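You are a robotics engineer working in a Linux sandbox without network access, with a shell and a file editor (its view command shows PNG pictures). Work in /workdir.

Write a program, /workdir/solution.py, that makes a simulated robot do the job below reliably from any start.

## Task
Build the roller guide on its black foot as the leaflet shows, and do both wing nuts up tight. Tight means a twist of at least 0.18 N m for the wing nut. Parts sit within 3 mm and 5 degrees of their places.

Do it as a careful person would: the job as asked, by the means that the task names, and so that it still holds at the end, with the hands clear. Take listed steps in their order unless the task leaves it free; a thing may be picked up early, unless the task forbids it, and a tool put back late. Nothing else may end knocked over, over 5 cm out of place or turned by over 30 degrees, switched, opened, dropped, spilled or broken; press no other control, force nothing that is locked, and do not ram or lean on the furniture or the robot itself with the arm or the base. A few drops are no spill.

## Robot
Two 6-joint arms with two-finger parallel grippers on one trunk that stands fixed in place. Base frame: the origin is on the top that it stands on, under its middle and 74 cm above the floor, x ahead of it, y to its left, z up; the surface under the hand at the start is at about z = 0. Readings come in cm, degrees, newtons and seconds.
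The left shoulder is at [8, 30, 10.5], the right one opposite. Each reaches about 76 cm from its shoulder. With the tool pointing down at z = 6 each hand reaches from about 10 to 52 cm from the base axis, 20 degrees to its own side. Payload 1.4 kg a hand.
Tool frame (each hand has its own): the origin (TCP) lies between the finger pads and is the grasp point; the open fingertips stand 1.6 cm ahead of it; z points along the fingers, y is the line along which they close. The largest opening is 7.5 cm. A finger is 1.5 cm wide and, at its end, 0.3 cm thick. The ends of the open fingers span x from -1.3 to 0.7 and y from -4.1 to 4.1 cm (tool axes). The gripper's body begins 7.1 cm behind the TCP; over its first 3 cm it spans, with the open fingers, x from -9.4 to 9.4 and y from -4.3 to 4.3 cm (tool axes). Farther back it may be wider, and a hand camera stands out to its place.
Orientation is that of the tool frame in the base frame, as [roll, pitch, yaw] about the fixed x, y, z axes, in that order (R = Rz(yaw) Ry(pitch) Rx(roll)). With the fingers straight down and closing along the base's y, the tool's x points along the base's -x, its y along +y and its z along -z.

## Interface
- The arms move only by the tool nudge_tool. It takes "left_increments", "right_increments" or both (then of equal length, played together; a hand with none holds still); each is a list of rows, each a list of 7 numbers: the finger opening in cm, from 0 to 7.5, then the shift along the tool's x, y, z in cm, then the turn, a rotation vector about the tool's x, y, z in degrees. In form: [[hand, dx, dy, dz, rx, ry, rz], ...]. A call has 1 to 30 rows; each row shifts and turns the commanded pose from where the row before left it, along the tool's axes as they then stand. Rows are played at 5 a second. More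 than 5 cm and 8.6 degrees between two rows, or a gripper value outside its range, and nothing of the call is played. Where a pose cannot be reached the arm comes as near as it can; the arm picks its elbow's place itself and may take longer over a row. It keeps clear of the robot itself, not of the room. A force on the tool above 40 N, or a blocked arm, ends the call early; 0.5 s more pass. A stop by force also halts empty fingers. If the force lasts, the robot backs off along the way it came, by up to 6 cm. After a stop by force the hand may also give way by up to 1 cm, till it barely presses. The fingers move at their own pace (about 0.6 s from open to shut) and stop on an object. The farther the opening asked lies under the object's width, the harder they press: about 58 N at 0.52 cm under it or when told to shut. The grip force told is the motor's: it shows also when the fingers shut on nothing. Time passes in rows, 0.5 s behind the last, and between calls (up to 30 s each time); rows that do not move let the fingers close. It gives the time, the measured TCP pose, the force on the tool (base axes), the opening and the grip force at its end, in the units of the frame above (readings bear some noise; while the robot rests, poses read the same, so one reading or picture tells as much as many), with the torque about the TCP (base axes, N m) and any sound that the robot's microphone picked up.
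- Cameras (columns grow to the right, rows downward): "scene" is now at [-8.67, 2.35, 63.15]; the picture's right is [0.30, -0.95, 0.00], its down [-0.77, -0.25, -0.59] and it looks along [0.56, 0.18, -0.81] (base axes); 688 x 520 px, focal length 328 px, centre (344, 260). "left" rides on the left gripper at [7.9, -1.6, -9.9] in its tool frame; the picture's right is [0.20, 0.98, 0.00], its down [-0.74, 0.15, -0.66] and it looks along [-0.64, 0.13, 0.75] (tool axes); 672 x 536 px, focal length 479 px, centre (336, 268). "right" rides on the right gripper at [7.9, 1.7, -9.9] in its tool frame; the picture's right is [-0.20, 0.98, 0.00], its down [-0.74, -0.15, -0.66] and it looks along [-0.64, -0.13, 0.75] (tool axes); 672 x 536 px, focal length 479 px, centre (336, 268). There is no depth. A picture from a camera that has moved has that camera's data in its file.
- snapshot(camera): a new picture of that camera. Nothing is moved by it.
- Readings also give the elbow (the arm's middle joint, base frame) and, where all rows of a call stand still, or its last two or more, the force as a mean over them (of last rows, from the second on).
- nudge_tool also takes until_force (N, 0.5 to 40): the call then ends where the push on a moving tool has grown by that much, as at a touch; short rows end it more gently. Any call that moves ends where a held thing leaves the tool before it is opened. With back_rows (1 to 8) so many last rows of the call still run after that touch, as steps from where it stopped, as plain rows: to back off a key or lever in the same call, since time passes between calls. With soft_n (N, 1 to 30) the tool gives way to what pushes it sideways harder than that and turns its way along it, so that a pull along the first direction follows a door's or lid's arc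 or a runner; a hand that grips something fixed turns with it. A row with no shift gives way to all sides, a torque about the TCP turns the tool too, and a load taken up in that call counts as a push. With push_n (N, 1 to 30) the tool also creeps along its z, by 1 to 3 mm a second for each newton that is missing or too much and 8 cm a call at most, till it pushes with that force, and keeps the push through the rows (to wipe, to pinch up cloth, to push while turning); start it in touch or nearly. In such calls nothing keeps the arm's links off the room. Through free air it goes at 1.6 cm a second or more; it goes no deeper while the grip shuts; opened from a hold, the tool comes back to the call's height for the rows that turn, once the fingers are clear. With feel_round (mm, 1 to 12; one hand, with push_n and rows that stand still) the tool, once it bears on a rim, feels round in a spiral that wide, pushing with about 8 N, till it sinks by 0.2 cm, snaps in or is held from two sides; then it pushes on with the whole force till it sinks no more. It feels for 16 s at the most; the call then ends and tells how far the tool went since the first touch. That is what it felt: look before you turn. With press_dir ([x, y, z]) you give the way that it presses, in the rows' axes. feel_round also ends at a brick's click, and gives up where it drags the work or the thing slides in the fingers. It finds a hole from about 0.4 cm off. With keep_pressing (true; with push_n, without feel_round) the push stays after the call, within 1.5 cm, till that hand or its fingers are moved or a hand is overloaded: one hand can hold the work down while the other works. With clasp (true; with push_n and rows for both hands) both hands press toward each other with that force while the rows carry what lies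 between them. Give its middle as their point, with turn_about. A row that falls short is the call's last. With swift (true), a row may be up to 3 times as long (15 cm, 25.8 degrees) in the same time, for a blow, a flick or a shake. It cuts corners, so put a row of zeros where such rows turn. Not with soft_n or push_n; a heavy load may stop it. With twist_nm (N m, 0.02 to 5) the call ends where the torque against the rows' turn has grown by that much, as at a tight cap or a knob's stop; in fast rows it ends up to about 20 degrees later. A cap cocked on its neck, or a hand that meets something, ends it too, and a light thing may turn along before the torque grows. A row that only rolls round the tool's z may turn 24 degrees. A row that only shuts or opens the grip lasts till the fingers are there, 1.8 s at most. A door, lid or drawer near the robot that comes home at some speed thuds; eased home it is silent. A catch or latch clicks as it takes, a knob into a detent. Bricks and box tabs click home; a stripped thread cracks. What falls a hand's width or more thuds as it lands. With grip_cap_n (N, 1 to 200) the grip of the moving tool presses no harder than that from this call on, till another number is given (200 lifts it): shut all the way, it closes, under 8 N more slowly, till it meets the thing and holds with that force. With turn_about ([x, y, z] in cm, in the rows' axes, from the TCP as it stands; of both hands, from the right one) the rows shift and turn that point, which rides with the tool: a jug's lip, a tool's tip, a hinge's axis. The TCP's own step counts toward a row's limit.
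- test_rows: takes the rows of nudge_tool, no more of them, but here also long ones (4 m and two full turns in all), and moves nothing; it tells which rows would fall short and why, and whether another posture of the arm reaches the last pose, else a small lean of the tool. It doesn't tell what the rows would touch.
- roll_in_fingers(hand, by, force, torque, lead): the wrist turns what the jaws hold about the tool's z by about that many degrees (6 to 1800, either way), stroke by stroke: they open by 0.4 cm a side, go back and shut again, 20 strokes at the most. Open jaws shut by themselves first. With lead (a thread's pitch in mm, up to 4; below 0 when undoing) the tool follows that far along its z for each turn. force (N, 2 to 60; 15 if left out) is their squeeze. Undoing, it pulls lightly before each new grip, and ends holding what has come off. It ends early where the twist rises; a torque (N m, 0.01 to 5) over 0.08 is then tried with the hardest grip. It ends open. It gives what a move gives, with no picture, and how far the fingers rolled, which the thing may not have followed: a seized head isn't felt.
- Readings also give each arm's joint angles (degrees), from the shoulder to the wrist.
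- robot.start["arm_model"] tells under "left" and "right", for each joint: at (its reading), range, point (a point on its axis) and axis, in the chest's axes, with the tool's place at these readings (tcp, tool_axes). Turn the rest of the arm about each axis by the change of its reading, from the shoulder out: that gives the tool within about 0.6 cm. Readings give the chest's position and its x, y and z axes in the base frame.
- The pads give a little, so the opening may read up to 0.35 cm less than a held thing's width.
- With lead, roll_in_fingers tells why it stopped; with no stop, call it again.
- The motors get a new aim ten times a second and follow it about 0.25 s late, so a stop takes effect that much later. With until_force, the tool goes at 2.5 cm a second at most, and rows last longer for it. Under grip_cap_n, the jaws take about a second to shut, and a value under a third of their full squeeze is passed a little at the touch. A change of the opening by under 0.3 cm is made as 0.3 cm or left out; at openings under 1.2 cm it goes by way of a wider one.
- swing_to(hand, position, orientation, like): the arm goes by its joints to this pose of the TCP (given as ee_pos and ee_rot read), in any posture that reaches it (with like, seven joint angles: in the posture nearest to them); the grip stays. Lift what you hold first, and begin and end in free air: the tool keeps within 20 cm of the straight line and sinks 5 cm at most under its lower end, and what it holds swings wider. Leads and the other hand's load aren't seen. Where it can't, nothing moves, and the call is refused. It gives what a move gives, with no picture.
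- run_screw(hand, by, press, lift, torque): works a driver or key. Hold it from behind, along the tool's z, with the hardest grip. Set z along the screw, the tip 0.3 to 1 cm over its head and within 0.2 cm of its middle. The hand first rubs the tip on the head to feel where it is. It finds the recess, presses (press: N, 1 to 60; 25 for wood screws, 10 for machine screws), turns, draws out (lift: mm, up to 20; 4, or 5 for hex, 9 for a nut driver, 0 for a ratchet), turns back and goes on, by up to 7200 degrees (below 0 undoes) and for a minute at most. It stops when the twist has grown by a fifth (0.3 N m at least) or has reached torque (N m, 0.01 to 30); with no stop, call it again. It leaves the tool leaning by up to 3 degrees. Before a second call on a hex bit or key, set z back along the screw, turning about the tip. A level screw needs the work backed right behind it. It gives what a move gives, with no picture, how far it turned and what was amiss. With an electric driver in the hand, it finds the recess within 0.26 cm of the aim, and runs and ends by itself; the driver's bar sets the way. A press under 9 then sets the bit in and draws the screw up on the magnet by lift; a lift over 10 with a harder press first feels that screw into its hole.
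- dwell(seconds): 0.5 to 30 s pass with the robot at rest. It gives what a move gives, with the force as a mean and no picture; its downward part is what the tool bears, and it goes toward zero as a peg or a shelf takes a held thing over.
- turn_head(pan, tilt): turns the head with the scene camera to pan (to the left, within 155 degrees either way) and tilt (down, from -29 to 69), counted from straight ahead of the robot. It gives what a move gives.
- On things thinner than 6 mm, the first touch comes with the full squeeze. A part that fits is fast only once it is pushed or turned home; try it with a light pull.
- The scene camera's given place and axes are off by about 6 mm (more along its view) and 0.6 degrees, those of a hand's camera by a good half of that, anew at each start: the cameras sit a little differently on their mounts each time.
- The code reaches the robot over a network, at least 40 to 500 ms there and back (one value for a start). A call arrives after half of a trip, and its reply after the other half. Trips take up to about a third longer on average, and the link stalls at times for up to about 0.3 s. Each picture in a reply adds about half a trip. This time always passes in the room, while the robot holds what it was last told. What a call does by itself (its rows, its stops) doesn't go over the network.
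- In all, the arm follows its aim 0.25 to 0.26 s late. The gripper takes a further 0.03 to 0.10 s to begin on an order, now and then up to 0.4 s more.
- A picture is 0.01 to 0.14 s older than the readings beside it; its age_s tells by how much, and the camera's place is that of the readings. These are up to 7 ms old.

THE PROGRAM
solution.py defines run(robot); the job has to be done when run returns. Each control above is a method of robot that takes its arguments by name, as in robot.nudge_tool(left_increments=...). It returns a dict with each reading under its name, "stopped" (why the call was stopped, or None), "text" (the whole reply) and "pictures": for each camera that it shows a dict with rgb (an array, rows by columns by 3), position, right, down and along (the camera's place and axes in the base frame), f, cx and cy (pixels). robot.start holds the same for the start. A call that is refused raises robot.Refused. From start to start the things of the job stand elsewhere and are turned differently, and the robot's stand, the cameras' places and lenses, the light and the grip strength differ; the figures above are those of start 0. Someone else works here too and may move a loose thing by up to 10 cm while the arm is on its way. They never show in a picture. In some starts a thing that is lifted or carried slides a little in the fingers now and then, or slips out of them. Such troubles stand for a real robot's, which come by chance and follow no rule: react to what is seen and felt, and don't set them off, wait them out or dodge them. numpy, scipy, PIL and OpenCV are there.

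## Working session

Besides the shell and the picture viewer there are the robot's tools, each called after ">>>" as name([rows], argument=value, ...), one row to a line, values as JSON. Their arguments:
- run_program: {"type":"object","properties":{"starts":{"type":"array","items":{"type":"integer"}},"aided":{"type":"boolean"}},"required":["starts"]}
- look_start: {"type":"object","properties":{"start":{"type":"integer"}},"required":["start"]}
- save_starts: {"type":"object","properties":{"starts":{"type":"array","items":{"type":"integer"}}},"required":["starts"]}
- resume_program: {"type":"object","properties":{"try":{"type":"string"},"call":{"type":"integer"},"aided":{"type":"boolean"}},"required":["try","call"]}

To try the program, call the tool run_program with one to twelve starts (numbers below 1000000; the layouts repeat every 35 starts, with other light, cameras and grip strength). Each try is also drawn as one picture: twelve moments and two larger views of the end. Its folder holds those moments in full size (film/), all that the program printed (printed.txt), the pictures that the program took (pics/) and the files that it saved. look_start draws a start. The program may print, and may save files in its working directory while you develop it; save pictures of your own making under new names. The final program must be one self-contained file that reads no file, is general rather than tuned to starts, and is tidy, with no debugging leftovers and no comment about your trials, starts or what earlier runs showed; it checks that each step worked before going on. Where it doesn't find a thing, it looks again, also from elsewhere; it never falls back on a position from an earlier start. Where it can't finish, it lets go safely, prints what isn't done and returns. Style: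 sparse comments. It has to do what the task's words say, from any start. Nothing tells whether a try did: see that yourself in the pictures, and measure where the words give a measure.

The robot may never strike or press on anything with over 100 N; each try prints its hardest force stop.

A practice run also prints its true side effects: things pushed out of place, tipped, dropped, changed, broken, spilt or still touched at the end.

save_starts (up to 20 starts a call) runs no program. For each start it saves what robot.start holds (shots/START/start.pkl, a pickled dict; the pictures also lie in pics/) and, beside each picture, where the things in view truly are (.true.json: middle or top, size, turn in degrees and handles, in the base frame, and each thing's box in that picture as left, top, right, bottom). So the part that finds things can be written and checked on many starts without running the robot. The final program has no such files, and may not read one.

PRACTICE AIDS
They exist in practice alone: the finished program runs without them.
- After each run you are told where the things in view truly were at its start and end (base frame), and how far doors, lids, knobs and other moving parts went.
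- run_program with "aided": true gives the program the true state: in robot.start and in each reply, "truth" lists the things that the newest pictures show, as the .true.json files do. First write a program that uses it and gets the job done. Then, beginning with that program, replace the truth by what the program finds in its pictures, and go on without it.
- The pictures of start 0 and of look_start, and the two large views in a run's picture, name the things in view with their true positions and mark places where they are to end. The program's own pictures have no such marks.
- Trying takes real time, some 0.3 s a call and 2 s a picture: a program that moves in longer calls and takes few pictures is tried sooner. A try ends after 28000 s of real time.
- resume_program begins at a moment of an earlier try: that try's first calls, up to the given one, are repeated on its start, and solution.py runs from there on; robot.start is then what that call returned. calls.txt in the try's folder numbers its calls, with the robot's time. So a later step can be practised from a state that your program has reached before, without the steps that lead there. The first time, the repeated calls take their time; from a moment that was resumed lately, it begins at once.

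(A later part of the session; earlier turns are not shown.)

```bash
cd /workdir; cat dev/src/a_base.py dev/src/b_shapes.py dev/src/c_belief.py
```

```text
"""Builds the roller guide on its foot and tightens both wing nuts.

Lengths are in cm and angles in radians. Poses are 4 x 4 matrices in the base frame. One Kalman
filter holds the arms' kinematic errors, the hand cameras' mounts and the pose of every thing; it
is fed by fitting the things' outlines to the hand cameras' pictures.
"""
import contextlib
import itertools
from collections import namedtuple

import cv2
import numpy as np
from scipy.spatial import ConvexHull, KDTree
from scipy.spatial.transform import Rotation

DEG = np.pi / 180
X, Y, Z = np.eye(3)


class Setback(Exception):
    """A step did not work and may be tried again."""


class Lost(Setback):
    """A thing is not where it was thought to be."""


# ---------------------------------------------------------------- poses

def turn(vector):
    vector = np.asarray(vector, float)
    return Rotation.from_rotvec(vector.reshape(-1, 3)).as_matrix().reshape(vector.shape + (3,))


def turn_vector(R):
    return Rotation.from_matrix(R.reshape(-1, 3, 3)).as_rotvec().reshape(R.shape[:-1])


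def frame(place=(0, 0, 0), R=np.eye(3)):
    place = np.asarray(place, float)
    T = np.zeros(np.broadcast_shapes(place.shape[:-1], R.shape[:-2]) + (4, 4))
    T[..., :3, :3], T[..., :3, 3], T[..., 3, 3] = R, place, 1
    return T


def hinge(axis, angle):
    """Pose that turns about coordinate axis 0, 1 or 2."""
    i, j = (axis + 1) % 3, (axis + 2) % 3
    T = np.zeros(np.shape(angle) + (4, 4)) + np.eye(4)
    T[..., i, i] = T[..., j, j] = np.cos(angle)
    T[..., j, i], T[..., i, j] = np.sin(angle), -np.sin(angle)
    return T


def inverse(T):
    R = np.swapaxes(T[..., :3, :3], -1, -2)
    return frame(-(R @ T[..., :3, 3:])[..., 0], R)


def small(d):
    """Pose of a six-vector: shift, then rotation vector."""
    return frame(d[..., :3], turn(d[..., 3:]))


def gap(A, B):
    """The six-vector d with A = B @ small(d)."""
    D = inverse(B) @ A
    return np.concatenate([D[..., :3, 3], turn_vector(D[..., :3, :3])], -1)


def apply(T, points):
    return points @ np.swapaxes(T[..., :3, :3], -1, -2) + T[..., None, :3, 3]


def standing(x, y, z=0.0, yaw=0.0):
    return frame((x, y, z)) @ hinge(2, yaw)


def raised(T, height):
    return frame(np.multiply.outer(height, Z)) @ T


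def heading(T):
    return np.arctan2(T[..., 1, 0], T[..., 0, 0])


def tool_yaw(T):
    """The yaw of a tool with level jaws, as pointing takes it."""
    return np.arctan2(-T[..., 0, 1], T[..., 1, 1])


def tool_pitch(T):
    """How far the fingers of a tool with level jaws are swung from straight down."""
    return np.arctan2(-T[..., 2, 0], -T[..., 2, 2])


def nearest_twin(T, like):
    """Of a pose and the one turned by half a turn, the one more like another."""
    return T if T[:3, 0] @ like[:3, 0] > 0 else T @ hinge(2, np.pi)


def lean(T):
    return np.arccos(np.clip(T[..., 2, 2], -1, 1))


def pointing(yaw, pitch):
    """Tool orientation with level jaws, the fingers swung from straight down toward yaw."""
    return hinge(2, yaw) @ hinge(1, np.pi - np.asarray(pitch))


def wrap(angle, period=2 * np.pi):
    return (angle + period / 2) % period - period / 2


def norm(v):
    return np.linalg.norm(v, axis=-1)


def unit(v):
    return v / np.maximum(norm(v), 1e-9)[..., None]


# ---------------------------------------------------------------- shapes

class Solid:
    """A convex solid."""

    def __init__(self, *corners):
        self.corners = np.vstack(corners).astype(float)
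        self.hull = ConvexHull(self.corners)
        self.planes = np.unique(self.hull.equations.round(5), axis=0)

    def distance(self, points):
        return (points @ self.planes[:, :3].T + self.planes[:, 3]).max(-1)

    def hides(self, points, eye, grow=-0.04):
        """Whether the solid lies between the eye and each point."""
        at_eye = self.planes[:, :3] @ eye + self.planes[:, 3] - grow
        rate = (points - eye) @ self.planes[:, :3].T
        crossing = -at_eye / np.where(np.abs(rate) < 1e-9, 1e-9, rate)
        enter = np.where(rate < 0, crossing, 0).max(1)
        return enter < np.where(rate >= 0, crossing, 1).min(1).clip(max=1)

    def edges(self):
        """Each edge as its two ends and the normals of its two faces."""
        hull = self.hull
        for face, others in enumerate(hull.neighbors):
            for k, other in enumerate(others):
                normals = hull.equations[[face, other], :3]
                if other > face and normals[0] @ normals[1] < 0.9999:
                    yield (*self.corners[np.delete(hull.simplices[face], k)], *normals)

    def skin(self, spacing):
        """Points spread over the surface."""
        points = []
        for a, b, c in self.corners[self.hull.simplices]:
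            n = int(max(norm(b - a), norm(c - a), norm(c - b)) / spacing * 1.5) + 1
            u, v = np.array([(i, j) for i in range(n + 1) for j in range(n + 1 - i)]).T / n
            points.append(a + np.outer(u, b - a) + np.outer(v, c - a))
        points = np.vstack(points)
        return points[np.unique((points / spacing).round(), axis=0, return_index=True)[1]]


def circle(radius, z, x=0.0, y=0.0, sides=32):
    a = np.arange(sides) * 2 * np.pi / sides
    return np.c_[x + radius * np.cos(a), y + radius * np.sin(a), np.full(sides, z)]


def rod(radius, low, high, x=0.0, y=0.0, chamfer=0.0, sides=32):
    rings = [(radius, low + chamfer), (radius, high - chamfer)]
    if chamfer:
        rings += [(radius - chamfer, low), (radius - chamfer, high)]
    return Solid(*(circle(r, z, x, y, sides) for r, z in rings))


def slab(length, width, low, high, corner=0.3):
    ring = circle(corner, 0, sides=16) @ turn(np.pi / 16 * Z) / np.cos(np.pi / 16)
    ring += np.sign(ring) * (length / 2 - corner, width / 2 - corner, 0)
    return Solid(ring + low * Z, ring + high * Z)


def box(xs, ys, zs):
    return Solid(list(itertools.product(xs, ys, zs)))


class Shape:
    """Convex solids plus rims, each as (circle, 1, -1 or 0 as it faces up, down or outward)."""

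    def __init__(self, solids, rims=(), step=0.25, spacing=0.4):
        self.solids = solids
        self.corners = np.vstack([s.corners for s in solids])
        self.middle = (self.corners.min(0) + self.corners.max(0)) / 2
        self.radius = norm(self.corners - self.middle).max()
        self.skin = np.vstack([s.skin(spacing) for s in solids])
        pieces = [(*edge, 0) for s in solids for edge in s.edges()]
        for ring, side in rims:
            for a, b in zip(ring, np.roll(ring, -1, 0)):
                out = unit(np.cross(b - a, Z))
                pieces.append((a, b, side * Z, out, 1) if side else (a, b, out, np.sign(a[2] - self.middle[2]) * Z, 1))
        rows = []
        for a, b, n, m, rim in pieces:
            count = int(norm(b - a) / step) + 1
            rows += [np.r_[a + (b - a) * (i + 0.5) / count, (b - a) / count, n, m, rim]
                     for i in range(count)]
        rows = np.array(rows)
        self.points, self.spans, self.left, self.right = np.split(rows[:, :12], 4, 1)
        self.rim = rows[:, 12] > 0
        self.sharp = ((self.left * self.right).sum(1) < 0.5) & ~self.rim

    def outline(self, eye):
        """The edges seen from an eye: points, spans, outward directions, how plain, and which are borders."""
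        sight = unit(eye - self.points)
        left, right = (sight * self.left).sum(1), (sight * self.right).sum(1)
        border = (left * right < 0) & ~self.rim
        shown = border | (self.sharp & (left > 0) & (right > 0)) | (self.rim & (left > 0.2))
        for solid in self.solids:
            shown[shown] = ~solid.hides(self.points[shown], eye)
        outward = np.where(self.rim[:, None], -self.right, self.left + self.right)
        plain = np.where(border | self.rim, 1.0, 0.4)
        return self.points[shown], self.spans[shown], outward[shown], plain[shown], border[shown]


def tube(radius, height, chamfer, bands=()):
    return Shape([rod(radius, 0, height, chamfer=chamfer, sides=40)], [(circle(radius, z), 0) for z in bands])


def wing(side):
    profile = [(0.45, 0.1), (0.45, 0.85), (1.2, 1.65), (1.45, 1.7), (1.6, 1.45), (1.25, 0.65)]
    return Solid([(side * x, y, z) for x, z in profile for y in (-0.14, 0.14)])


def leaflet(depth):
    """The leaflet's corners, from the middle of its lower edge, and their copies that far behind."""
    return [(x + back, y, z) for x, z in ((0, 0), (15.3, 26.4)) for y in (-21.4, 21.4) for back in (0, depth)]


def finger(side, opening):
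    """A finger's solids, from sections: z, the back and front x, the inner y and the outer ones."""
    sections = [(1.45, -0.48, 0.57, 0.01, 0.25, 0.28), (0.55, -1.38, 0.57, 0.01, 0.05, 0.45),
                (-1.25, -2.95, 0.58, 0.09, 0.1, 0.76), (-4.68, -5.83, 0.59, 0.3, 1.2, 2.19),
                (-5.6, -8.8, 0.6, 0.3, 2.7, 2.6), (-7.1, -8.8, 0.6, 0.3, 2.7, 2.6)]
    rings = [[(x, side * (opening / 2 + y), z) for x, y in
              ((back, inner), (front, inner), (back, outer_back), (front, outer_front))]
             for z, back, front, inner, outer_back, outer_front in sections]
    return [Solid(a, b) for a, b in zip(rings, rings[1:])]


OPEN = 7.5
FOOT_TOP, STUD_TOP = 1.6, 6.7
SOCKETS, STUDS = (-3.6, 0.0, 3.6), (-6.3, 6.3)
STAND_HOLES, BOARD_PEGS, TRAY_PEGS = (-4.5, 0.0, 4.5), (-5.0, 0.0, 5.0), (-2.5, 2.5)

SHAPES = {
    "foot": Shape(
        [slab(18, 8, 0, FOOT_TOP, 0.5)]
        + [rod(0.3, FOOT_TOP - 0.2, STUD_TOP, x, chamfer=0.1, sides=20) for x in STUDS],
        [(circle(r, FOOT_TOP, x, sides=24), 1) for x in SOCKETS for r in (0.44, 0.75)]
        + [(circle(0.35, FOOT_TOP, x, y, 12), 1) for x in (-7.9, 7.9) for y in (-2.9, 2.9)], 0.4),
    "axle": tube(0.4, 5.4, 0.1),
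    "washer": tube(1.192, 0.3, 0.05),
    "bush": tube(0.7, 2.8, 0.08),
    "roller": tube(1.6, 2.6, 0.075, (0.3, 2.3)),
    "spacer": tube(0.65, 3.2, 0.04),
    "rail": Shape(
        [slab(14.8, 3.8, 0, 0.3), slab(14.4, 3.0, 0.1, 1.2, 0.6)],
        [(circle(0.45, 1.2, x, sides=20), 1) for x in SOCKETS]
        + [(circle(0.35, 1.2, x, sides=20), 1) for x in STUDS], 0.4),
    "nut": Shape([Solid(circle(0.7, 0), circle(0.55, 0.9)), wing(1), wing(-1)],
                 [(circle(0.3, 0.9, sides=20), 1)], 0.15, 0.3),
    "stand": Shape([slab(14, 4.4, 0, 2.2, 0.4)], step=0.5, spacing=0.7),
    "board": Shape([slab(15, 12, 0, 0.8)] + [rod(0.75, 0.6, 1.7, x, -3, sides=16) for x in BOARD_PEGS]
                   + [rod(0.28, 0.6, 1.8, x, 3, sides=12) for x in BOARD_PEGS], step=0.5, spacing=0.7),
    "tray": Shape([slab(10, 4.4, 0, 0.8)] + [rod(0.22, 0.6, 1.8, x, sides=12) for x in TRAY_PEGS],
                  step=0.5, spacing=0.7),
    "leaflet": Shape([Solid(leaflet(0.2))], step=1.0, spacing=1.2),
    "jaws": Shape(finger(-1, OPEN)[:3] + finger(1, OPEN)[:3], step=0.1),
}
FINGERS = {side: finger(side, 0) for side in (-1, 1)}
# ---------------------------------------------------------------- estimation

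class Belief:
    """Mean and covariance of all that is estimated."""

    def __init__(self):
        self.mean, self.cov, self.spare = np.zeros(0), np.zeros((0, 0)), []

    def add(self, sigmas):
        n = len(self.mean)
        self.mean = np.pad(self.mean, (0, len(sigmas)))
        self.cov = np.pad(self.cov, (0, len(sigmas)))
        part = slice(n, len(self.mean))
        self.loosen(part, sigmas)
        return part

    def loosen(self, part, sigmas):
        self.cov[part, part] += np.diag(np.square(sigmas))

    def fade(self, part, kept, sigmas):
        """Keep a share of a part and make up the rest with fresh noise."""
        kept = np.ones(len(sigmas)) * kept
        self.mean[part] *= kept
        self.cov[part] *= kept[:, None]
        self.cov[:, part] *= kept
        self.loosen(part, np.sqrt(1 - kept ** 2) * sigmas)

    def linearised(self, pose_of):
        """A pose that depends on the state, and its derivative."""
        n = len(self.mean)
        poses = pose_of(self.mean + np.vstack([np.zeros(n), 1e-5 * np.eye(n)]))
        return poses[0], gap(poses[1:], poses[0]).T / 1e-5

    def spread(self, pose_of):
        pose, H = self.linearised(pose_of)
        return pose, H @ self.cov @ H.T

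    def update(self, pose_of, fit):
        prior = self.mean
        for _ in range(3):
            pose, H = self.linearised(pose_of)
            PH = self.cov @ H.T
            gain = PH @ np.linalg.inv(np.eye(6) + fit.information @ H @ PH)
            miss = H @ (self.mean - prior) - gap(pose, fit.pose)
            self.mean = prior + gain @ (fit.pull + fit.information @ miss)
        self.cov = self.cov - gain @ fit.information @ PH.T
        self.cov = (self.cov + self.cov.T) / 2

    def redefine(self, part, pose_of):
        """Let a part stand for the error of another pose; gives that pose."""
        pose, H = self.linearised(pose_of)
        G = np.eye(len(self.mean))
        G[part] = H
        self.cov = G @ self.cov @ G.T
        self.mean[part] = 0
        return pose


class Body:
    """A thing with its pose in the frame of its holder: the table (None), an arm or another thing."""

    def __init__(self, belief, kind, pose, sigmas, holder=None, trust=0.0):
        self.belief, self.kind, self.trust = belief, kind, trust
        self.failures, self.turned, self.tight, self.tested = 0, 0.0, False, False
        self.width = self.seat = None
        self.part = belief.spare.pop() if belief.spare else belief.add(np.zeros(6))
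        self.reset(pose, sigmas, holder)

    @property
    def shape(self):
        return SHAPES[self.kind]

    def local(self, state=None):
        state = self.belief.mean if state is None else state
        return self.origin @ small(state[..., self.part])

    def pose(self, state=None):
        return self.holder.pose(state) @ self.local(state) if self.holder else self.local(state)

    def middle(self):
        return apply(self.pose(), self.shape.middle[None])[0]

    def hand_to(self, holder):
        self.origin = self.belief.redefine(self.part, lambda state: inverse(holder.pose(state)) @ self.pose(state)
                                           if holder else self.pose(state))
        self.holder = holder

    def reframe(self, change):
        """Describe the same thing in another frame in which it looks alike."""
        self.origin = self.belief.redefine(self.part, lambda state: self.local(state) @ change)

    def reset(self, pose, sigmas, holder=None):
        self.origin, self.holder = pose, holder
        self.belief.fade(self.part, 0, np.zeros(6))
        self.loosen(sigmas)

    def noise(self, sigmas):
        """The covariance of shifts and turns that are told in the holder's axes, one by one or as rows."""
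        local = self.local()
        pivot = frame(PAD if isinstance(self.holder, Kinematics) else local[:3, 3])
        rows = np.diag(sigmas) if np.ndim(sigmas) == 1 else sigmas
        root = gap(pivot @ small(1e-3 * rows) @ inverse(pivot) @ local, local) / 1e-3
        return root.T @ root

    def loosen(self, sigmas):
        self.belief.cov[self.part, self.part] += self.noise(sigmas)


def slack(across, up=0.01, tilt=0.1, yaw=0.0):
    """Uncertainty of a standing thing, with the angles in degrees."""
    return np.array([across, across, up, tilt * DEG, tilt * DEG, yaw * DEG])


# ---------------------------------------------------------------- pictures

SEARCH_TOLERANCES = (7.0, 3.5, 1.8)


def sample(image, pixels):
    flat = np.asarray(pixels, np.float32).reshape(len(pixels), -1, 2)
    values = cv2.remap(image, flat, None, cv2.INTER_LINEAR, borderMode=cv2.BORDER_REPLICATE)
    return values.reshape(pixels.shape[:-1] + image.shape[2:])


class Picture:
    def __init__(self, data):
        axes = np.array([data["right"], data["down"], data["along"]]).T
        self.pose = frame(data["position"], turn(turn_vector(axes)))
        self.focal, self.centre = data["f"], np.array([data["cx"], data["cy"]]) - 0.5
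        self.rgb = np.asarray(data["rgb"], np.float32)[..., :3]
        self.size = np.array(self.rgb.shape[1::-1])
        smooth = cv2.GaussianBlur(self.rgb, (0, 0), 0.8)
        self.slopes = [cv2.Sobel(smooth, -1, dx, 1 - dx, ksize=1, scale=0.5) for dx in (1, 0)]
        level = cv2.GaussianBlur(smooth.mean(2), (0, 0), 3)
        self.faint = 1.0 + 0.008 * level
        log = np.log(smooth + 6)
        self.colour = np.dstack([log[..., 0] - log[..., 1], log[..., 2] - log[..., 1], log[..., 1]])
        self.wood = self.wood_colour()
        self.edge_maps, self.tints = {}, {}

    def wood_colour(self):
        """Log colour (red and blue over green, and green) of the table in this light."""
        pixels = np.mgrid[:self.size[0]:4, :self.size[1]:4].reshape(2, -1).T
        colours = self.colour[pixels[:, 1], pixels[:, 0]]
        red, blue, light = colours.T
        woody = (red - blue > 0.1) & (red < 0.22) & (blue > -0.3) & (light > 4.3)
        near = norm(self.on_plane(pixels, 0) - (25, 0, 0)) < 40
        for chosen in (woody & near, woody):
            if chosen.sum() > 300:
                return np.median(colours[chosen], 0)
        return np.array([0.08, -0.15, 5.1])

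    def tint(self, name):
        """How well each pixel has a colour, from 0 to 1."""
        if name in self.tints:
            return self.tints[name]
        red, blue, light = np.moveaxis(self.colour - self.wood, -1, 0)
        margins = {"orange": lambda: np.minimum(red - 0.19, -blue - 0.05),
                   "gold": lambda: np.minimum(-blue - 0.13, 0.27 - red),
                   "blue": lambda: blue - red - 0.5,
                   "black": lambda: np.minimum(0.5 - blue + red, np.minimum(-light - 0.3, blue) / 2),
                   "grey": lambda: np.minimum(0.55 - blue + red, np.minimum(0.16 - red, blue + 0.18))}
        return self.tints.setdefault(name, np.clip(0.5 + 10 * margins[name](), 0, 1).astype(np.float32))

    def edge_map(self, tolerance):
        """Nearness to an edge, for eight directions of its normal."""
        if tolerance not in self.edge_maps:
            gx, gy = self.slopes
            xx, yy, xy = (gx * gx).sum(2), (gy * gy).sum(2), (gx * gy).sum(2)
            strength = np.sqrt(np.hypot(xx - yy, 2 * xy)) / self.faint
            angle = np.arctan2(2 * xy, xx - yy) / 2
            u, v = np.meshgrid(*map(np.arange, self.size))
            here, step = np.dstack([u, v]), np.dstack([np.cos(angle), np.sin(angle)])
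            crest = (strength > 1.2) & (strength >= np.maximum(sample(strength, here + step),
                                                               sample(strength, here - step)))
            maps = []
            for k in range(8):
                edges = crest & (np.abs(wrap(angle - k * np.pi / 8, np.pi)) < 0.3)
                maps.append(cv2.distanceTransform((~edges).astype(np.uint8), cv2.DIST_L2, 3))
            for t in SEARCH_TOLERANCES:
                near = np.exp(-np.square(np.minimum(maps, 50) / t))
                self.edge_maps[t] = near - 0.5 * near.mean(0)
        return self.edge_maps[tolerance]

    def on_plane(self, pixels, height):
        """Where rays meet a level plane, going by the camera's given pose."""
        rays = self.rays(pixels) @ self.pose[:3, :3].T
        return self.pose[:3, 3] + rays * (height - self.pose[2, 3]) / np.minimum(rays[..., 2:], -0.01)

    def project(self, points):
        """Pixels of points in the camera's frame."""
        return self.centre + self.focal * points[..., :2] / np.maximum(points[..., 2:], 0.5)

    def rays(self, pixels):
        flat = (np.asarray(pixels) - self.centre) / self.focal
        return np.concatenate([flat, np.ones_like(flat[..., :1])], -1)

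    def inside(self, pixels, margin=3):
        return np.all((pixels > margin) & (pixels < self.size - 1 - margin), -1)

    def contrast(self, pixels, normals):
        """Strength of an edge across each normal, 1 being just noticeable."""
        gx, gy = (sample(slope, pixels) for slope in self.slopes)
        nx, ny = normals[..., :1], normals[..., 1:]
        across, along = norm(gx * nx + gy * ny), norm(gy * nx - gx * ny)
        return np.maximum(across - 0.8 * along, 0) / sample(self.faint, pixels)

    def find_edges(self, outline, reach, tint=None):
        """Distance along each normal to the likeliest edge, and its strength. At a border the tint should end."""
        steps, normals = np.arange(-reach - 1, reach + 1.01, 0.5), outline.normals[:, None]
        lines = outline.pixels[:, None] + normals * steps[:, None]
        strength = sum(self.contrast(lines + k * normals[..., ::-1] * (1, -1), normals) for k in (-1, 0, 1)) / 3
        a, b, c = strength[:, :-2], strength[:, 1:-1], strength[:, 2:]
        merit = np.sqrt(b) * np.exp(-(steps[1:-1] / reach) ** 2) * (b > a) * (b >= c)
        if tint is not None:
            drop = sample(tint, lines - 2 * normals) - sample(tint, lines + 2 * normals)
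            merit *= 1 + 4 * outline.border[:, None] * drop[:, 1:-1].clip(0)
        best = np.arange(len(lines)), merit.argmax(1)
        a, b, c = a[best], b[best], c[best]
        distance = steps[1:-1][best[1]] + 0.25 * (a - c) / np.minimum(a - 2 * b + c, -1e-6)
        return distance.clip(-reach - 1, reach + 1), b * (merit[best] > 0)


class Outline:
    """What the camera can see of a shape at a pose in the camera's frame."""

    def __init__(self, picture, shape, pose, screens):
        self.picture = picture
        points, spans, outward, plain, border = shape.outline(inverse(pose)[:3, 3])
        seen = apply(pose, points)
        pixels = picture.project(seen)
        along = picture.project(apply(pose, points + 0.01 * spans)) - pixels
        weights = 100 * norm(along) * plain
        shown = picture.inside(pixels) & (seen[:, 2] > 2)
        for solid, to_solid in screens:
            shown[shown] = ~solid.hides(apply(to_solid, seen[shown]), to_solid[:3, 3], 0.03)
        self.share = weights[shown].sum() / max(weights.sum(), 1e-9)
        normals = unit(along)[:, ::-1] * (1, -1)
        out = picture.project(apply(pose, points + 0.01 * outward)) - pixels
        normals *= np.where((normals * out).sum(1) < 0, -1, 1)[:, None]
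        self.points, self.spans, self.pixels = points[shown], spans[shown], pixels[shown]
        self.normals, self.weights, self.border = normals[shown], weights[shown], border[shown]
        self.length = self.weights.sum()

    def offsets(self, poses):
        moved = self.picture.project(apply(poses, self.points)) - self.pixels
        return (moved * self.normals).sum(-1)

    def agreement(self):
        distance, strength = self.picture.find_edges(self, 2.0)
        hit = np.exp(-(distance / 1.6) ** 2) * np.clip(strength - 0.3, 0, 1)
        return hit @ self.weights / self.length


def search(picture, shape, expected, cov, tint, rng, count=4000):
    """The likeliest poses, with their merits, among those that a covariance allows."""
    outline = Outline(picture, shape, expected, [])
    if outline.length < 30:
        return []
    chosen = np.searchsorted(np.cumsum(outline.weights), (np.arange(64) + 0.5) / 64 * outline.length)
    points, spans = outline.points[chosen], outline.spans[chosen]
    inner = shape.skin[rng.integers(len(shape.skin), size=16)]
    values, vectors = np.linalg.eigh(cov)
    root = vectors * np.sqrt(values.clip(0))
    J = outline.offsets(expected @ small(1e-3 * root.T)).T[chosen] / 1e-3
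    _, motions, basis = np.linalg.svd(J / 8, full_matrices=False)
    root = root @ basis.T
    tries = 1.4 * rng.standard_normal((count, 6)) * (motions > 1)
    for tolerance in SEARCH_TOLERANCES:
        poses = expected @ small(tries @ root.T)
        pixels = picture.project(apply(poses, points))
        along = picture.project(apply(poses, points + spans)) - pixels
        bins = np.round(np.arctan2(along[..., 0], -along[..., 1]) / np.pi * 8).astype(int) % 8
        u, v = np.moveaxis(pixels.round().clip(0, picture.size - 1).astype(int), -1, 0)
        edges = np.where(picture.inside(pixels), picture.edge_map(tolerance)[bins, v, u], 0.2).mean(1)
        colour = sample(tint, picture.project(apply(poses, inner))).mean(1)
        merits = edges * (0.3 + np.minimum(colour, 0.7)) - 0.004 * (tries ** 2).sum(1)
        order = np.argsort(-merits)
        best = []
        while len(order) and len(best) < 16:
            best.append(order[0])
            order = order[norm((tries[order] - tries[order[0]]) * motions) > tolerance]
        jitter = np.minimum(0.6 * tolerance / (motions + 1e-6), 0.7) * (motions > 0.5)
        tries = np.repeat(tries[best], count // 64, 0)
        tries += jitter * rng.standard_normal(tries.shape)
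    return [(merits[i], poses[i]) for i in best[:3]]


class Fit:
    """A shape's pose in the camera's frame, drawn from a guess toward the picture's edges."""

    def __init__(self, picture, shape, expected, cov, screens, guess=None, tint=None, reaches=(5, 3, 2)):
        shift = np.zeros(6) if guess is None else gap(guess, expected)
        self.pose, self.score, self.length, self.share, self.surprise = expected, 0.0, 0.0, 0.0, 0.0
        steps = small(1e-4 * np.eye(6))
        for reach in reaches:
            pose = expected @ small(shift)
            outline = Outline(picture, shape, pose, screens)
            if outline.length < 30:
                return
            distance, strength = picture.find_edges(outline, reach, tint)
            trust = outline.weights * np.clip(strength / 2 - 0.25, 0, 1)
            trust *= min(1 / 6, 120 / outline.length) / max(0.7, reach / 4) ** 2
            # A seventh unknown lets the whole outline swell, as blur and glare make it do.
            J = np.c_[outline.offsets(pose @ steps).T / 1e-4, np.ones(len(trust))]
            wanted = distance + J[:, :6] @ shift
            wide = np.diag(np.full(7, 0.3 ** 2))
            wide[:6, :6] = cov
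            answer = np.r_[shift, 0]
            for scale in (reach / 1.5, reach / 2.5, reach / 3.5):
                weights = trust / (1 + ((wanted - J @ answer) / scale) ** 2)
                info = J.T @ (J * weights[:, None])
                answer = wide @ np.linalg.solve(np.eye(7) + info @ wide, J.T @ (weights * wanted))
            shift = answer[:6]
        self.pose = expected @ small(shift)
        self.information = info[:6, :6] - np.outer(info[6, :6], info[6, :6]) / (info[6, 6] + 0.3 ** -2)
        self.pull = J[:, :6].T @ (weights * (wanted - J @ answer))
        self.surprise = np.sqrt(max(shift @ self.pull, 0))
        outline = Outline(picture, shape, self.pose, screens)
        self.length, self.share = outline.length, outline.share
        self.score = outline.agreement() if outline.length >= 30 else 0.0
```

```bash
cd /workdir; cat dev/src/d_arm.py dev/src/e_motion.py dev/src/f_view.py dev/src/g_space.py
```

```text
# ---------------------------------------------------------------- arms

JOINT_AXES = (2, 1, 1, 1, 0, 2)
FRICTION_LAG = np.array([0.3, 0.62, 0.65, 0.62, 0.58, 0.42]) * DEG
BACKLASH = np.array([0.07, 0.04, 0.04, 0.06, 0.06, 0.08]) * DEG
STIFFNESS = np.array([8000, 8000, 8000, 1000, 1000, 1000])  # N cm for each radian
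MOUNT_ERROR = np.array([0.25, 0.25, 0.4, 0.35 * DEG, 0.35 * DEG, 0.35 * DEG])


def link_errors():
    sigmas = np.tile([0.03, 0.03, 0.03, 0.1 * DEG, 0.1 * DEG, 0.1 * DEG], (6, 1))
    sigmas[0] = 1.0, 1.0, 0.7, 0.4 * DEG, 0.4 * DEG, 0
    sigmas[range(6), np.add(JOINT_AXES, 3)] = np.array([1.0, 1.0, 1.5, 3.0, 1.5, 4.0]) * DEG
    return sigmas.ravel()


class Kinematics:
    """One arm, its joints counted from the upright stretched posture, and its estimated errors."""

    def __init__(self, start, name, belief):
        self.name, self.belief, self.shyness = name, belief, 0.5
        model = start["arm_model"][name]
        used = [i for i, axis in enumerate(model["axis"]) if any(axis)]
        chest = np.array(start["chest position"])
        points, axes = np.array(model["point"])[used] + chest, np.array(model["axis"])[used]
        tool = frame(model["tcp"] + chest, turn(turn_vector(np.array(model["tool_axes"]).T)))
        points[4] = points[5] = points[4] + axes[4] * ((points[5] - points[4]) @ axes[4])
        self.base = points[0]
        shoulder = points[1] - points[0]
        lengths = norm(np.diff(points, axis=0))[1:]
        self.links = np.array([self.base, (norm(shoulder[:2]), 0, shoulder[2]), *np.outer(lengths, Z),
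                               -apply(inverse(tool), points[4:5])[0]])
        now = self.joints(tool)
        signs = np.sign([T[:3, k] @ axis for T, k, axis in zip(self.chain(now), JOINT_AXES, axes)])
        ends = (np.array(model["range"])[used].T - np.array(model["at"])[used]) * DEG * signs + now
        self.low, self.high = ends.min(0), ends.max(0)
        self.low[4], self.high[4] = -78 * DEG, 78 * DEG
        self.errors = belief.add(link_errors())
        self.sag = belief.add(np.array([0.3, 0.4, 0.3, 0.3]) * DEG)
        self.lash = belief.add(BACKLASH)
        self.mount = belief.add(MOUNT_ERROR)
        self.nominal_mount = inverse(self.read_pose(start)) @ Picture(start["pictures"][name]).pose

    def read_pose(self, reply):
        turned = Rotation.from_euler("xyz", reply[self.name + "_ee_rot"], degrees=True)
        return frame(reply[self.name + "_ee_pos"], turned.as_matrix())

    def chain(self, q, errors=None):
        """Poses of the six joints and of the tool."""
        poses, T = [], np.eye(4)
        for i, axis in enumerate(JOINT_AXES):
            T = T @ frame(self.links[i])
            if errors is not None:
                T = T @ errors[..., i, :, :]
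            T = T @ hinge(axis, q[..., i])
            poses.append(T)
        return poses + [T @ frame(self.links[6])]

    def nominal(self, q):
        return self.chain(q)[-1]

    def true(self, q, state=None):
        state = self.belief.mean if state is None else state
        upper, fore, wrist = np.moveaxis(np.cumsum(q[..., 1:4], -1), -1, 0)
        loads = np.stack([np.sin(upper) + np.sin(fore), np.sin(fore) + 0.3 * np.sin(wrist),
                          np.sin(wrist) * np.cos(q[..., 4]), np.cos(wrist) * np.sin(q[..., 4])], -1)
        bent = np.pad(state[..., self.sag] * loads, [(0, 0)] * (max(q.ndim, state.ndim) - 1) + [(1, 1)])
        errors = small(state[..., self.errors].reshape(state.shape[:-1] + (6, 6)))
        return self.chain(q + bent + state[..., self.lash], errors)[-1]

    def camera_mount(self, state=None):
        state = self.belief.mean if state is None else state
        return self.nominal_mount @ small(state[..., self.mount])

    def joints(self, T):
        """Joint angles for a nominal tool pose; the elbow is straight where it is out of reach."""
        R = T[..., :3, :3]
        wrist = T[..., :3, 3] - R @ self.links[6] - self.base
        azimuth = np.arctan2(wrist[..., 1], wrist[..., 0])
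        M = hinge(2, -azimuth)[..., :3, :3] @ R
        slope = np.arctan2(M[..., 0, 2], M[..., 2, 2]) % (2 * np.pi)
        a, b, c = self.links[2:5, 2]
        out = norm(wrist[..., :2]) - self.links[1, 0] - c * np.sin(slope)
        up = wrist[..., 2] - self.links[1, 2] - c * np.cos(slope)
        elbow = np.arccos(np.clip((out ** 2 + up ** 2 - a * a - b * b) / (2 * a * b), -1, 1))
        shoulder = np.arctan2(out, up) - np.arctan2(b * np.sin(elbow), a + b * np.cos(elbow))
        return np.stack([azimuth, shoulder, elbow, slope - shoulder - elbow,
                         np.arcsin(np.clip(-M[..., 1, 2], -1, 1)),
                         np.arctan2(M[..., 1, 0], M[..., 1, 1])], -1)

    def reach(self, T, rounds=3):
        """Joint readings at which the tool truly has this pose."""
        q = self.joints(T)
        for _ in range(rounds):
            q = self.joints(T @ inverse(self.true(q)) @ self.nominal(q))
        return q

    def room(self, q):
        """Angle left to the nearest end of a joint's range, a stretched elbow counting as one."""
        low = np.maximum(self.low, np.where(np.arange(6) == 2, 10 * DEG, -np.inf))
        return np.minimum(q - low, self.high - q).min(-1)

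    def rates(self, q, points):
        """Where points of the tool are, and how they move with each joint."""
        places = apply(self.true(q + np.vstack([np.zeros(6), 1e-4 * np.eye(6)])), points)
        return places[0], np.moveaxis(places[1:] - places[0], 0, -1) / 1e-4

    def lowered(self, q, points, height):
        """The posture in which the shoulder alone has brought points of the tool to a height."""
        q = q.copy()
        for _ in range(2):
            places, rates = self.rates(q, points)
            q[1] += (height - places[:, 2].mean()) / rates[:, 2, 1].mean()
        return q


class Arm(Kinematics):
    """Moves one arm, keeping track of its measured joints (q) and its commanded ones (aim)."""

    def __init__(self, robot, name, belief):
        super().__init__(robot.start, name, belief)
        self.robot, self.grip = robot, OPEN
        self.load = self.aim = self.commanded = None
        self.q = self.joints(self.read_pose(robot.start))
        self.note(robot.start)

    def note(self, reply):
        before, self.q = self.q, self.joints(self.read_pose(reply))
        self.belief.fade(self.lash, np.exp(-np.abs(self.q - before) / (3 * DEG)), BACKLASH)
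        self.opening = reply[self.name + "_width"]
        self.force = np.array(reply.get(self.name + "_mean force", reply[self.name + "_contact_force"]))
        self.torque = np.array(reply[self.name + "_wrist_torque"])
        self.angles = reply[self.name + "_joint angles"]
        short = next((key for key in reply if "out of reach" in key), None)
        self.stopped = reply["stopped"] or short
        self.shyness = min(self.shyness + 0.3 * bool(short), 1.4)

    def pose(self, state=None):
        return self.true(self.q, state)

    def swing(self, q):
        T = self.nominal(q)
        turned = Rotation.from_matrix(T[:3, :3]).as_euler("xyz", degrees=True)
        self.note(self.robot.swing_to(hand=self.name, position=T[:3, 3].tolist(),
                                      orientation=turned.tolist(), like=list(self.angles)))
        self.aim, self.commanded = None if self.stopped else q, T

    def relax(self):
        """Command the present posture, so that the arm pushes on nothing."""
        if self.aim is None:
            self.swing(self.q)
        else:
            self.play([self.q])

    def play(self, aims, grip=None, **options):
        """Play a row for each aim, and more where a step is too long. False if it was stopped."""
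        if self.aim is None:
            self.swing(self.q)
            self.aim = self.joints(self.commanded)
        self.grip = self.grip if grip is None else grip
        steps = [self.aim]
        for aim in aims:
            step = gap(self.nominal(aim), self.nominal(steps[-1]))
            count = int(max(norm(step[:3]) / 4.6, norm(step[3:]) / (8.2 * DEG))) + 1
            steps += list(np.linspace(steps[-1], aim, count + 1)[1:])
        rows, units = [], np.repeat([1, DEG], 3)
        for pose in self.nominal(np.array(steps[1:])):
            # The robot takes two decimals; what is rounded off goes into the next row.
            rows.append(np.r_[self.grip, gap(pose, self.commanded) / units].round(2))
            self.commanded = self.commanded @ small(rows[-1][1:] * units)
        for chunk in np.array_split(rows, (len(rows) + 29) // 30):
            self.note(self.robot.nudge_tool(**{self.name + "_increments": chunk.tolist()}, **options))
            if self.stopped:
                self.aim = None
                return False
        self.aim = steps[-1]
        return True

    def set_grip(self, grip, **options):
        return self.play([self.q if self.aim is None else self.aim], grip, **options)

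    def lead(self, path):
        """The aims that make the joints run along a path in spite of their friction."""
        earlier = np.vstack([self.q] * 3 + [path])[:len(path)]
        return path + FRICTION_LAG * np.tanh((path - earlier) / (0.2 * DEG))

    def paced(self, path, pace):
        """A path cut into rows of at most so many cm, easing in and out."""
        path = np.vstack([self.q, path])
        steps = gap(self.nominal(path[1:]), self.nominal(path[:-1]))
        rows = np.max([norm(steps[:, :3]) / pace, norm(steps[:, 3:]) / (7 * DEG),
                       np.abs(np.diff(path[:, 1:3], axis=0)).max(1) / (5 * DEG)], 0)
        times = np.r_[0, np.cumsum(rows + 1e-9)]
        speeds = np.ones(int(times[-1]) + 3)
        speeds[[0, -2, -1]] = 0.5, 0.6, 0.25
        marks = np.cumsum(speeds) / speeds.sum() * times[-1]
        return np.stack([np.interp(marks, times, joint) for joint in path.T], 1)

    def follow(self, path, pace, **options):
        """Go along a path and come to rest."""
        aims = self.lead(self.paced(path, pace))
        return self.play([*aims, aims[-1], aims[-1]], **options)

    def line(self, *poses):
        """The joint path that takes the tool straight from pose to pose."""
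        points = []
        for a, b in zip((self.pose(), *poses), poses):
            points.append(a @ small(np.outer(np.linspace(0, 1, 9)[1:], gap(b, a))))
        return self.reach(np.concatenate(points))

    def edge_to(self, q, ways=np.array([1, 1, 1, -1, 1, 1])):
        """Bring joints to their places with a run-up, each its own way, so that their lag is known."""
        run_up, lead = ways * DEG, ways * FRICTION_LAG
        return self.play([q - run_up - lead] * 2 + [q - share * run_up + lead for share in (0.6, 0.3, 0.1, 0, 0)])

    def aim_at(self, points, goals, tolerance):
        """Work the wrist till the shoulder alone would bring points of the tool down on their goals."""
        used = slice(3, 5 if len(points) == 1 else 6)
        for attempt in range(8):
            places, rates = self.rates(self.lowered(self.q, points, goals[0, 2]), points)
            both = np.concatenate([rates, (goals - places)[..., None]], -1)
            both = (both - both[:, :, 1:2] * both[:, 2:] / both[:, 2:, 1:2])[:, :2]
            rates, miss = both[..., :6], both[..., 6]
            say('   aim', miss.ravel() * 10)
            if norm(miss).max() < tolerance * (1 + attempt / 8):
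                break
            step = np.zeros(6)
            step[used] = np.linalg.lstsq(np.vstack(rates)[:, used], miss.ravel(), rcond=None)[0]
            step[np.abs(step) * np.linalg.norm(rates, axis=1).max(0) < 0.6 * tolerance] = 0
            self.edge_to(self.q + step.clip(-4 * DEG, 4 * DEG), np.sign(step))

    def pushing(self, path, point, force):
        """How far the aims must lie beyond a path for a point of the tool to press down with a force."""
        heights = apply(self.true(path[:, None] + np.vstack([np.zeros(6), 1e-4 * np.eye(6)])), point[None])[..., 0, 2]
        return -force * (heights[:, 1:] - heights[:, :1]) / 1e-4 / STIFFNESS


# ---------------------------------------------------------------- seeing

TINTS = {"foot": "black", "axle": "grey", "washer": "gold", "bush": "orange", "roller": "orange",
         "spacer": "grey", "rail": "grey", "nut": "grey", "stand": "blue", "board": "blue", "tray": "blue",
         "jaws": "black", "leaflet": "grey"}
PLATE = box((-9.6, 1.0), (-6.8, 6.8), (-9.3, -6.6))


class View(Picture):
    """A hand camera's picture, with the arm's posture."""

    def __init__(self, data, arm, opening):
        super().__init__(data)
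        self.arm, self.opening = arm, opening
        self.q = arm.joints(self.pose @ inverse(arm.nominal_mount))

    def camera(self, state=None):
        return self.arm.true(self.q, state) @ self.arm.camera_mount(state)

    def relative(self, body):
        """The body's pose in the camera's frame, as a function of the state."""
        if body.holder is self.arm:
            return lambda state: inverse(self.arm.camera_mount(state)) @ body.local(state)
        return lambda state: inverse(self.camera(state)) @ body.pose(state)

    def jaw(self, side, state=None):
        return inverse(self.arm.camera_mount(state)) @ frame(side * self.opening / 2 * Y)

    def gripper(self):
        """The gripper's solids, each with the camera's pose in its frame."""
        return [(PLATE, self.arm.camera_mount())] + [(solid, inverse(self.jaw(side)))
                                                     for side in FINGERS for solid in FINGERS[side]]

    def screens(self, body, bodies):
        """The solids that may hide a body."""
        if body.kind == "jaws":
            return []
        screens, state = self.gripper(), self.arm.belief.mean
        middle = apply(self.relative(body)(state), body.shape.middle[None])[0]
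        to_camera = inverse(self.camera())
        for other in bodies:
            if other is not body:
                pose = self.relative(other)(state) if other.holder is self.arm else to_camera @ other.pose()
                centre = apply(pose, other.shape.middle[None])[0]
                nearest = middle * np.clip(centre @ middle / (middle @ middle), 0, 1)
                if norm(centre - nearest) < body.shape.radius + other.shape.radius:
                    screens += [(solid, inverse(pose)) for solid in other.shape.solids]
        return screens

    def measure(self, body, bodies, drift=np.zeros(6)):
        """The best fit of a body around its expected pose, from which it may have drifted."""
        expected, cov = body.belief.spread(self.relative(body))
        cov = cov + body.noise(drift)
        screens = self.screens(body, bodies)
        outline = Outline(self, body.shape, expected, [])
        guesses = [expected]
        if outline.length > 30:
            J = outline.offsets(expected @ small(1e-4 * np.eye(6))).T / 1e-4
            if np.average(((J @ cov) * J).sum(1), weights=outline.weights) > 2.0 ** 2:
                guesses += self.candidates(body, expected, cov)
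        fits = [Fit(self, body.shape, expected, cov, screens, guess, self.tint(TINTS[body.kind])) for guess in guesses]
        return max(fits, key=lambda fit: fit.score * min(1, fit.length / 150) - 0.004 * fit.surprise ** 2)

    def candidates(self, body, expected, cov):
        rng, tint = np.random.default_rng(0), self.tint(TINTS[body.kind])
        yaws, count = [0.0], 4000
        if cov[5, 5] > (25 * DEG) ** 2:
            yaws, count = np.arange(-90, 90, 15) * DEG, 1500
            narrow = np.diag([1, 1, 1, 1, 1, 6 * DEG / np.sqrt(cov[5, 5])])
            cov = narrow @ cov @ narrow
        found = []
        for yaw in yaws:
            back = np.kron(np.eye(2), turn(-yaw * Z))
            found += search(self, body.shape, expected @ hinge(2, yaw), back @ cov @ back.T, tint, rng, count)
        return [pose for _, pose in sorted(found, key=lambda entry: -entry[0])[:4]]


# ---------------------------------------------------------------- room to move

HAND = [box((-10.0, 1.2), (-5.2, 5.2), (-12.5, -6.7)), rod(3.6, -20, -9, -4.45, sides=12)]
CAMERA = Solid(list(itertools.product((-1.9, 1.9), (-1.9, 1.9), (-3.0, 0.4))))
STALK = box((0, 7.9), (-2.8, 2.8), (-13.5, -10.0))
ARM_BASE = [box((-3.8, 3.8), (-10, 10), (0, 0.5)), rod(4, 0, 10.5, sides=12)]
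POLE = [rod(5.5, 0, 0.8, sides=12), Solid(circle(3.3, 0, sides=12), circle(3.3, 50, -16, sides=12))]
TRUNK = POLE[0].skin(1.5)
COLUMN = np.vstack([solid.skin(1.5) for solid in ARM_BASE + [rod(4.5, 10, 40, sides=12)]])
BACKDROP = np.vstack([Solid(leaflet(0), [(18, y, 0) for y in (-21.4, 21.4)]).skin(1.2),
                      np.mgrid[17:18, -80:81:3, 0:52:3].reshape(3, -1).T])
PAD = np.array([0.05, 0, 1.2])
SNUG = 0.8
# The robot keeps balls on the hand (x, y, z, radius) off capsules on itself (two ends, radius).
GUARD_BALLS = np.array([(x, side * y, z, radius) for side in (-1, 1) for x, y, z, radius in (
    (-0.1, 3.8, 0.5, 1.8), (0.2, 5.6, -5.1, 1.8), (-3.6, 2.3, -4.8, 4.9), (-8.2, 5.3, -6.2, 2.3))]
    + [(-2.6, 0, -10, 5.3), (-4.6, 0, -8.4, 6.2), (-4.4, 0, -18.4, 4.8)])
GUARD_POLE = [((3, 0, 2.8), (-12.7, 0, 39.3), 1.3), ((-0.6, 0, 0), (-0.6, 0, -1), 5.5)]
GUARD_BASE = [((-0.2, 0, -6.4), (-0.2, 0, 4.3), 4.9), ((0.4, -7.6, -3.4), (0.4, 7.6, -3.4), 3.2)]
GUARD_UPPER_ARM = [((-0.7, 0, -1.4), (-0.1, 0, 1.5), 3.6), ((-0.1, 0, 1.5), (-4.2, 0, 25.7), 3.7)]


def finger_corners(opening):
    return np.vstack([solid.corners + side * opening / 2 * Y for side in FINGERS for solid in FINGERS[side]]
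                     + [(0, side * opening / 2, 1.6) for side in FINGERS])


def hand_corners(arm, opening):
    return np.vstack([finger_corners(opening), apply(arm.nominal_mount, CAMERA.corners)]
                     + [solid.corners for solid in HAND])


def limbs(arm, q):
    """Middles of balls, 5 cm in radius, that cover the upper arm and then the forearm and wrist."""
    chain = arm.chain(q)
    shoulder, elbow, wrist, knuckle = (T[..., None, :3, 3] for T in chain[1:5])
    shares = np.linspace(0, 1, 7)[:, None]
    return np.concatenate([shoulder + shares * (elbow - shoulder), elbow + shares * (wrist - elbow), knuckle,
                           apply(chain[4], -6 * X[None])], -2)


def arm_clouds(arm, q, opening):
    """Clouds of points whose hulls cover an arm from its base plate to its finger tips."""
    tool, balls = arm.true(q), limbs(arm, q)
    ball = 5 * unit(np.array(list(itertools.product((-1, 0, 1), repeat=3))))
    hand = [solid.corners + side * opening / 2 * Y for side in FINGERS for solid in FINGERS[side]]
    hand += [solid.corners for solid in HAND + [STALK]] + [apply(arm.nominal_mount, CAMERA.corners)]
    return ([solid.corners + arm.base * (1, 1, 0) for solid in ARM_BASE] + [apply(tool, points) for points in hand]
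            + [np.vstack([a + ball, b + ball]) for a, b in zip(balls, balls[1:])])


def self_gap(arm, q):
    """For each posture, how far the arm is from where the robot would stop it as too near to itself."""
    def nearest(points, radii, capsules):
        gaps = []
        for a, b, radius in capsules:
            span, off = np.subtract(b, a), points - a
            gaps.append(norm(off - np.clip(off @ span / (span @ span), 0, 1)[..., None] * span) - radius - radii)
        return np.min(gaps, (0, -1))

    chain, camera = arm.chain(q), arm.nominal_mount[:3, 3] * (1.1, 1.2, 1.08)
    balls = np.concatenate([apply(chain[6], np.vstack([GUARD_BALLS[:, :3], camera])),
                            apply(chain[4], np.array([(-7.7, 0, 1.9)]))], -2)
    radii = np.r_[GUARD_BALLS[:, 3], 2.2, 3.3]
    return np.min([nearest(balls, radii, GUARD_POLE), nearest(limbs(arm, q)[..., 7:14, :], 4.5, GUARD_POLE),
                   nearest(balls - arm.base, radii, GUARD_BASE), nearest(balls - arm.base * (1, -1, 1), radii, GUARD_BASE),
                   nearest(apply(inverse(chain[1]), balls), radii, GUARD_UPPER_ARM)], 0) - arm.shyness


def hand_distance(arm, points, opening):
    """Distance from the hand to points in the tool's frame; the fingers may come nearer than the rest."""
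    mirrored = points.copy()
    mirrored[..., 1] = np.abs(points[..., 1]) - opening / 2
    return np.min([solid.distance(mirrored) + 0.65 for solid in FINGERS[1]]
                  + [solid.distance(points) for solid in HAND + [STALK]]
                  + [CAMERA.distance(apply(inverse(arm.nominal_mount), points))], 0)


def clearance(arm, q, opening, obstacles):
    """For each posture, the least gap between the arm and the table, itself or the obstacles' points."""
    tools, balls, corners = arm.true(q), limbs(arm, q)[:, 4:], hand_corners(arm, opening)
    gaps = np.min([apply(tools, corners[corners[:, 2] < -4])[..., 2].min(1), balls[..., 2].min(1) - 6,
                   self_gap(arm, q)], 0)
    tall = KDTree(obstacles[obstacles[:, 2] > 4])
    for k, tool in enumerate(tools):
        points = apply(inverse(tool), obstacles)
        points = points[norm(points - (-2, 0, -9)) < 17]
        gaps[k] = hand_distance(arm, points, opening).min(initial=gaps[k])
        gaps[k] = min(gaps[k], tall.query(balls[k])[0].min() - 5)
    return gaps


def route(arm, start, goal, opening, obstacles, height=8.0):
    """A joint path to a posture that rises over all that stands on the table."""
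    t = np.linspace(0, 1, 41)[1:, None]
    across = np.clip((t - 0.15) / 0.7, 0, 1)
    bump = np.sin(np.pi / 2 * np.clip(np.minimum(t, 1 - t) / 0.25, 0, 1))
    straight = start + (goal - start) * across ** 2 * (3 - 2 * across)
    corners = hand_corners(arm, opening)
    if arm.load:
        corners = np.vstack([corners, apply(arm.load.local(), arm.load.shape.corners)])
    ends = np.array([start, goal])
    places, room = arm.true(ends)[:, :2, 3], clearance(arm, ends, opening, obstacles)
    best, best_margin = straight, -np.inf
    detours = itertools.product((0, 4, 8, 13, 20, 30, 45), (0, 20, 45))
    for lift, fold in sorted(detours, key=lambda detour: detour[0] + 1.2 * detour[1]):
        path = straight + bump * DEG * np.array([0, -lift - 0.8 * fold, fold, -0.5 * fold, 0, 0])
        path = path.clip(np.minimum(arm.low + DEG, ends.min(0)), np.maximum(arm.high - DEG, ends.max(0)))
        tools = arm.true(path)
        away = norm(tools[:, None, :2, 3] - places)
        wrists = apply(inverse(arm.chain(path)[0]) @ arm.chain(path)[4], np.zeros((1, 3)))[..., 0]
        margin = (apply(tools, corners)[..., 2].min(1) - np.minimum(height, 2.5 * away.min(1))).min()
        margin -= 99 * (wrists.min() < 5)
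        if margin > best_margin:
            wanted = np.minimum(1.5, (room - 0.3 + 0.2 * away).min(1))
            margin = min(margin, (clearance(arm, path[::2], opening, obstacles) - wanted[::2]).min())
        if margin > best_margin:
            best, best_margin = path, margin
        if margin >= 0:
            break
    return best, best_margin
```

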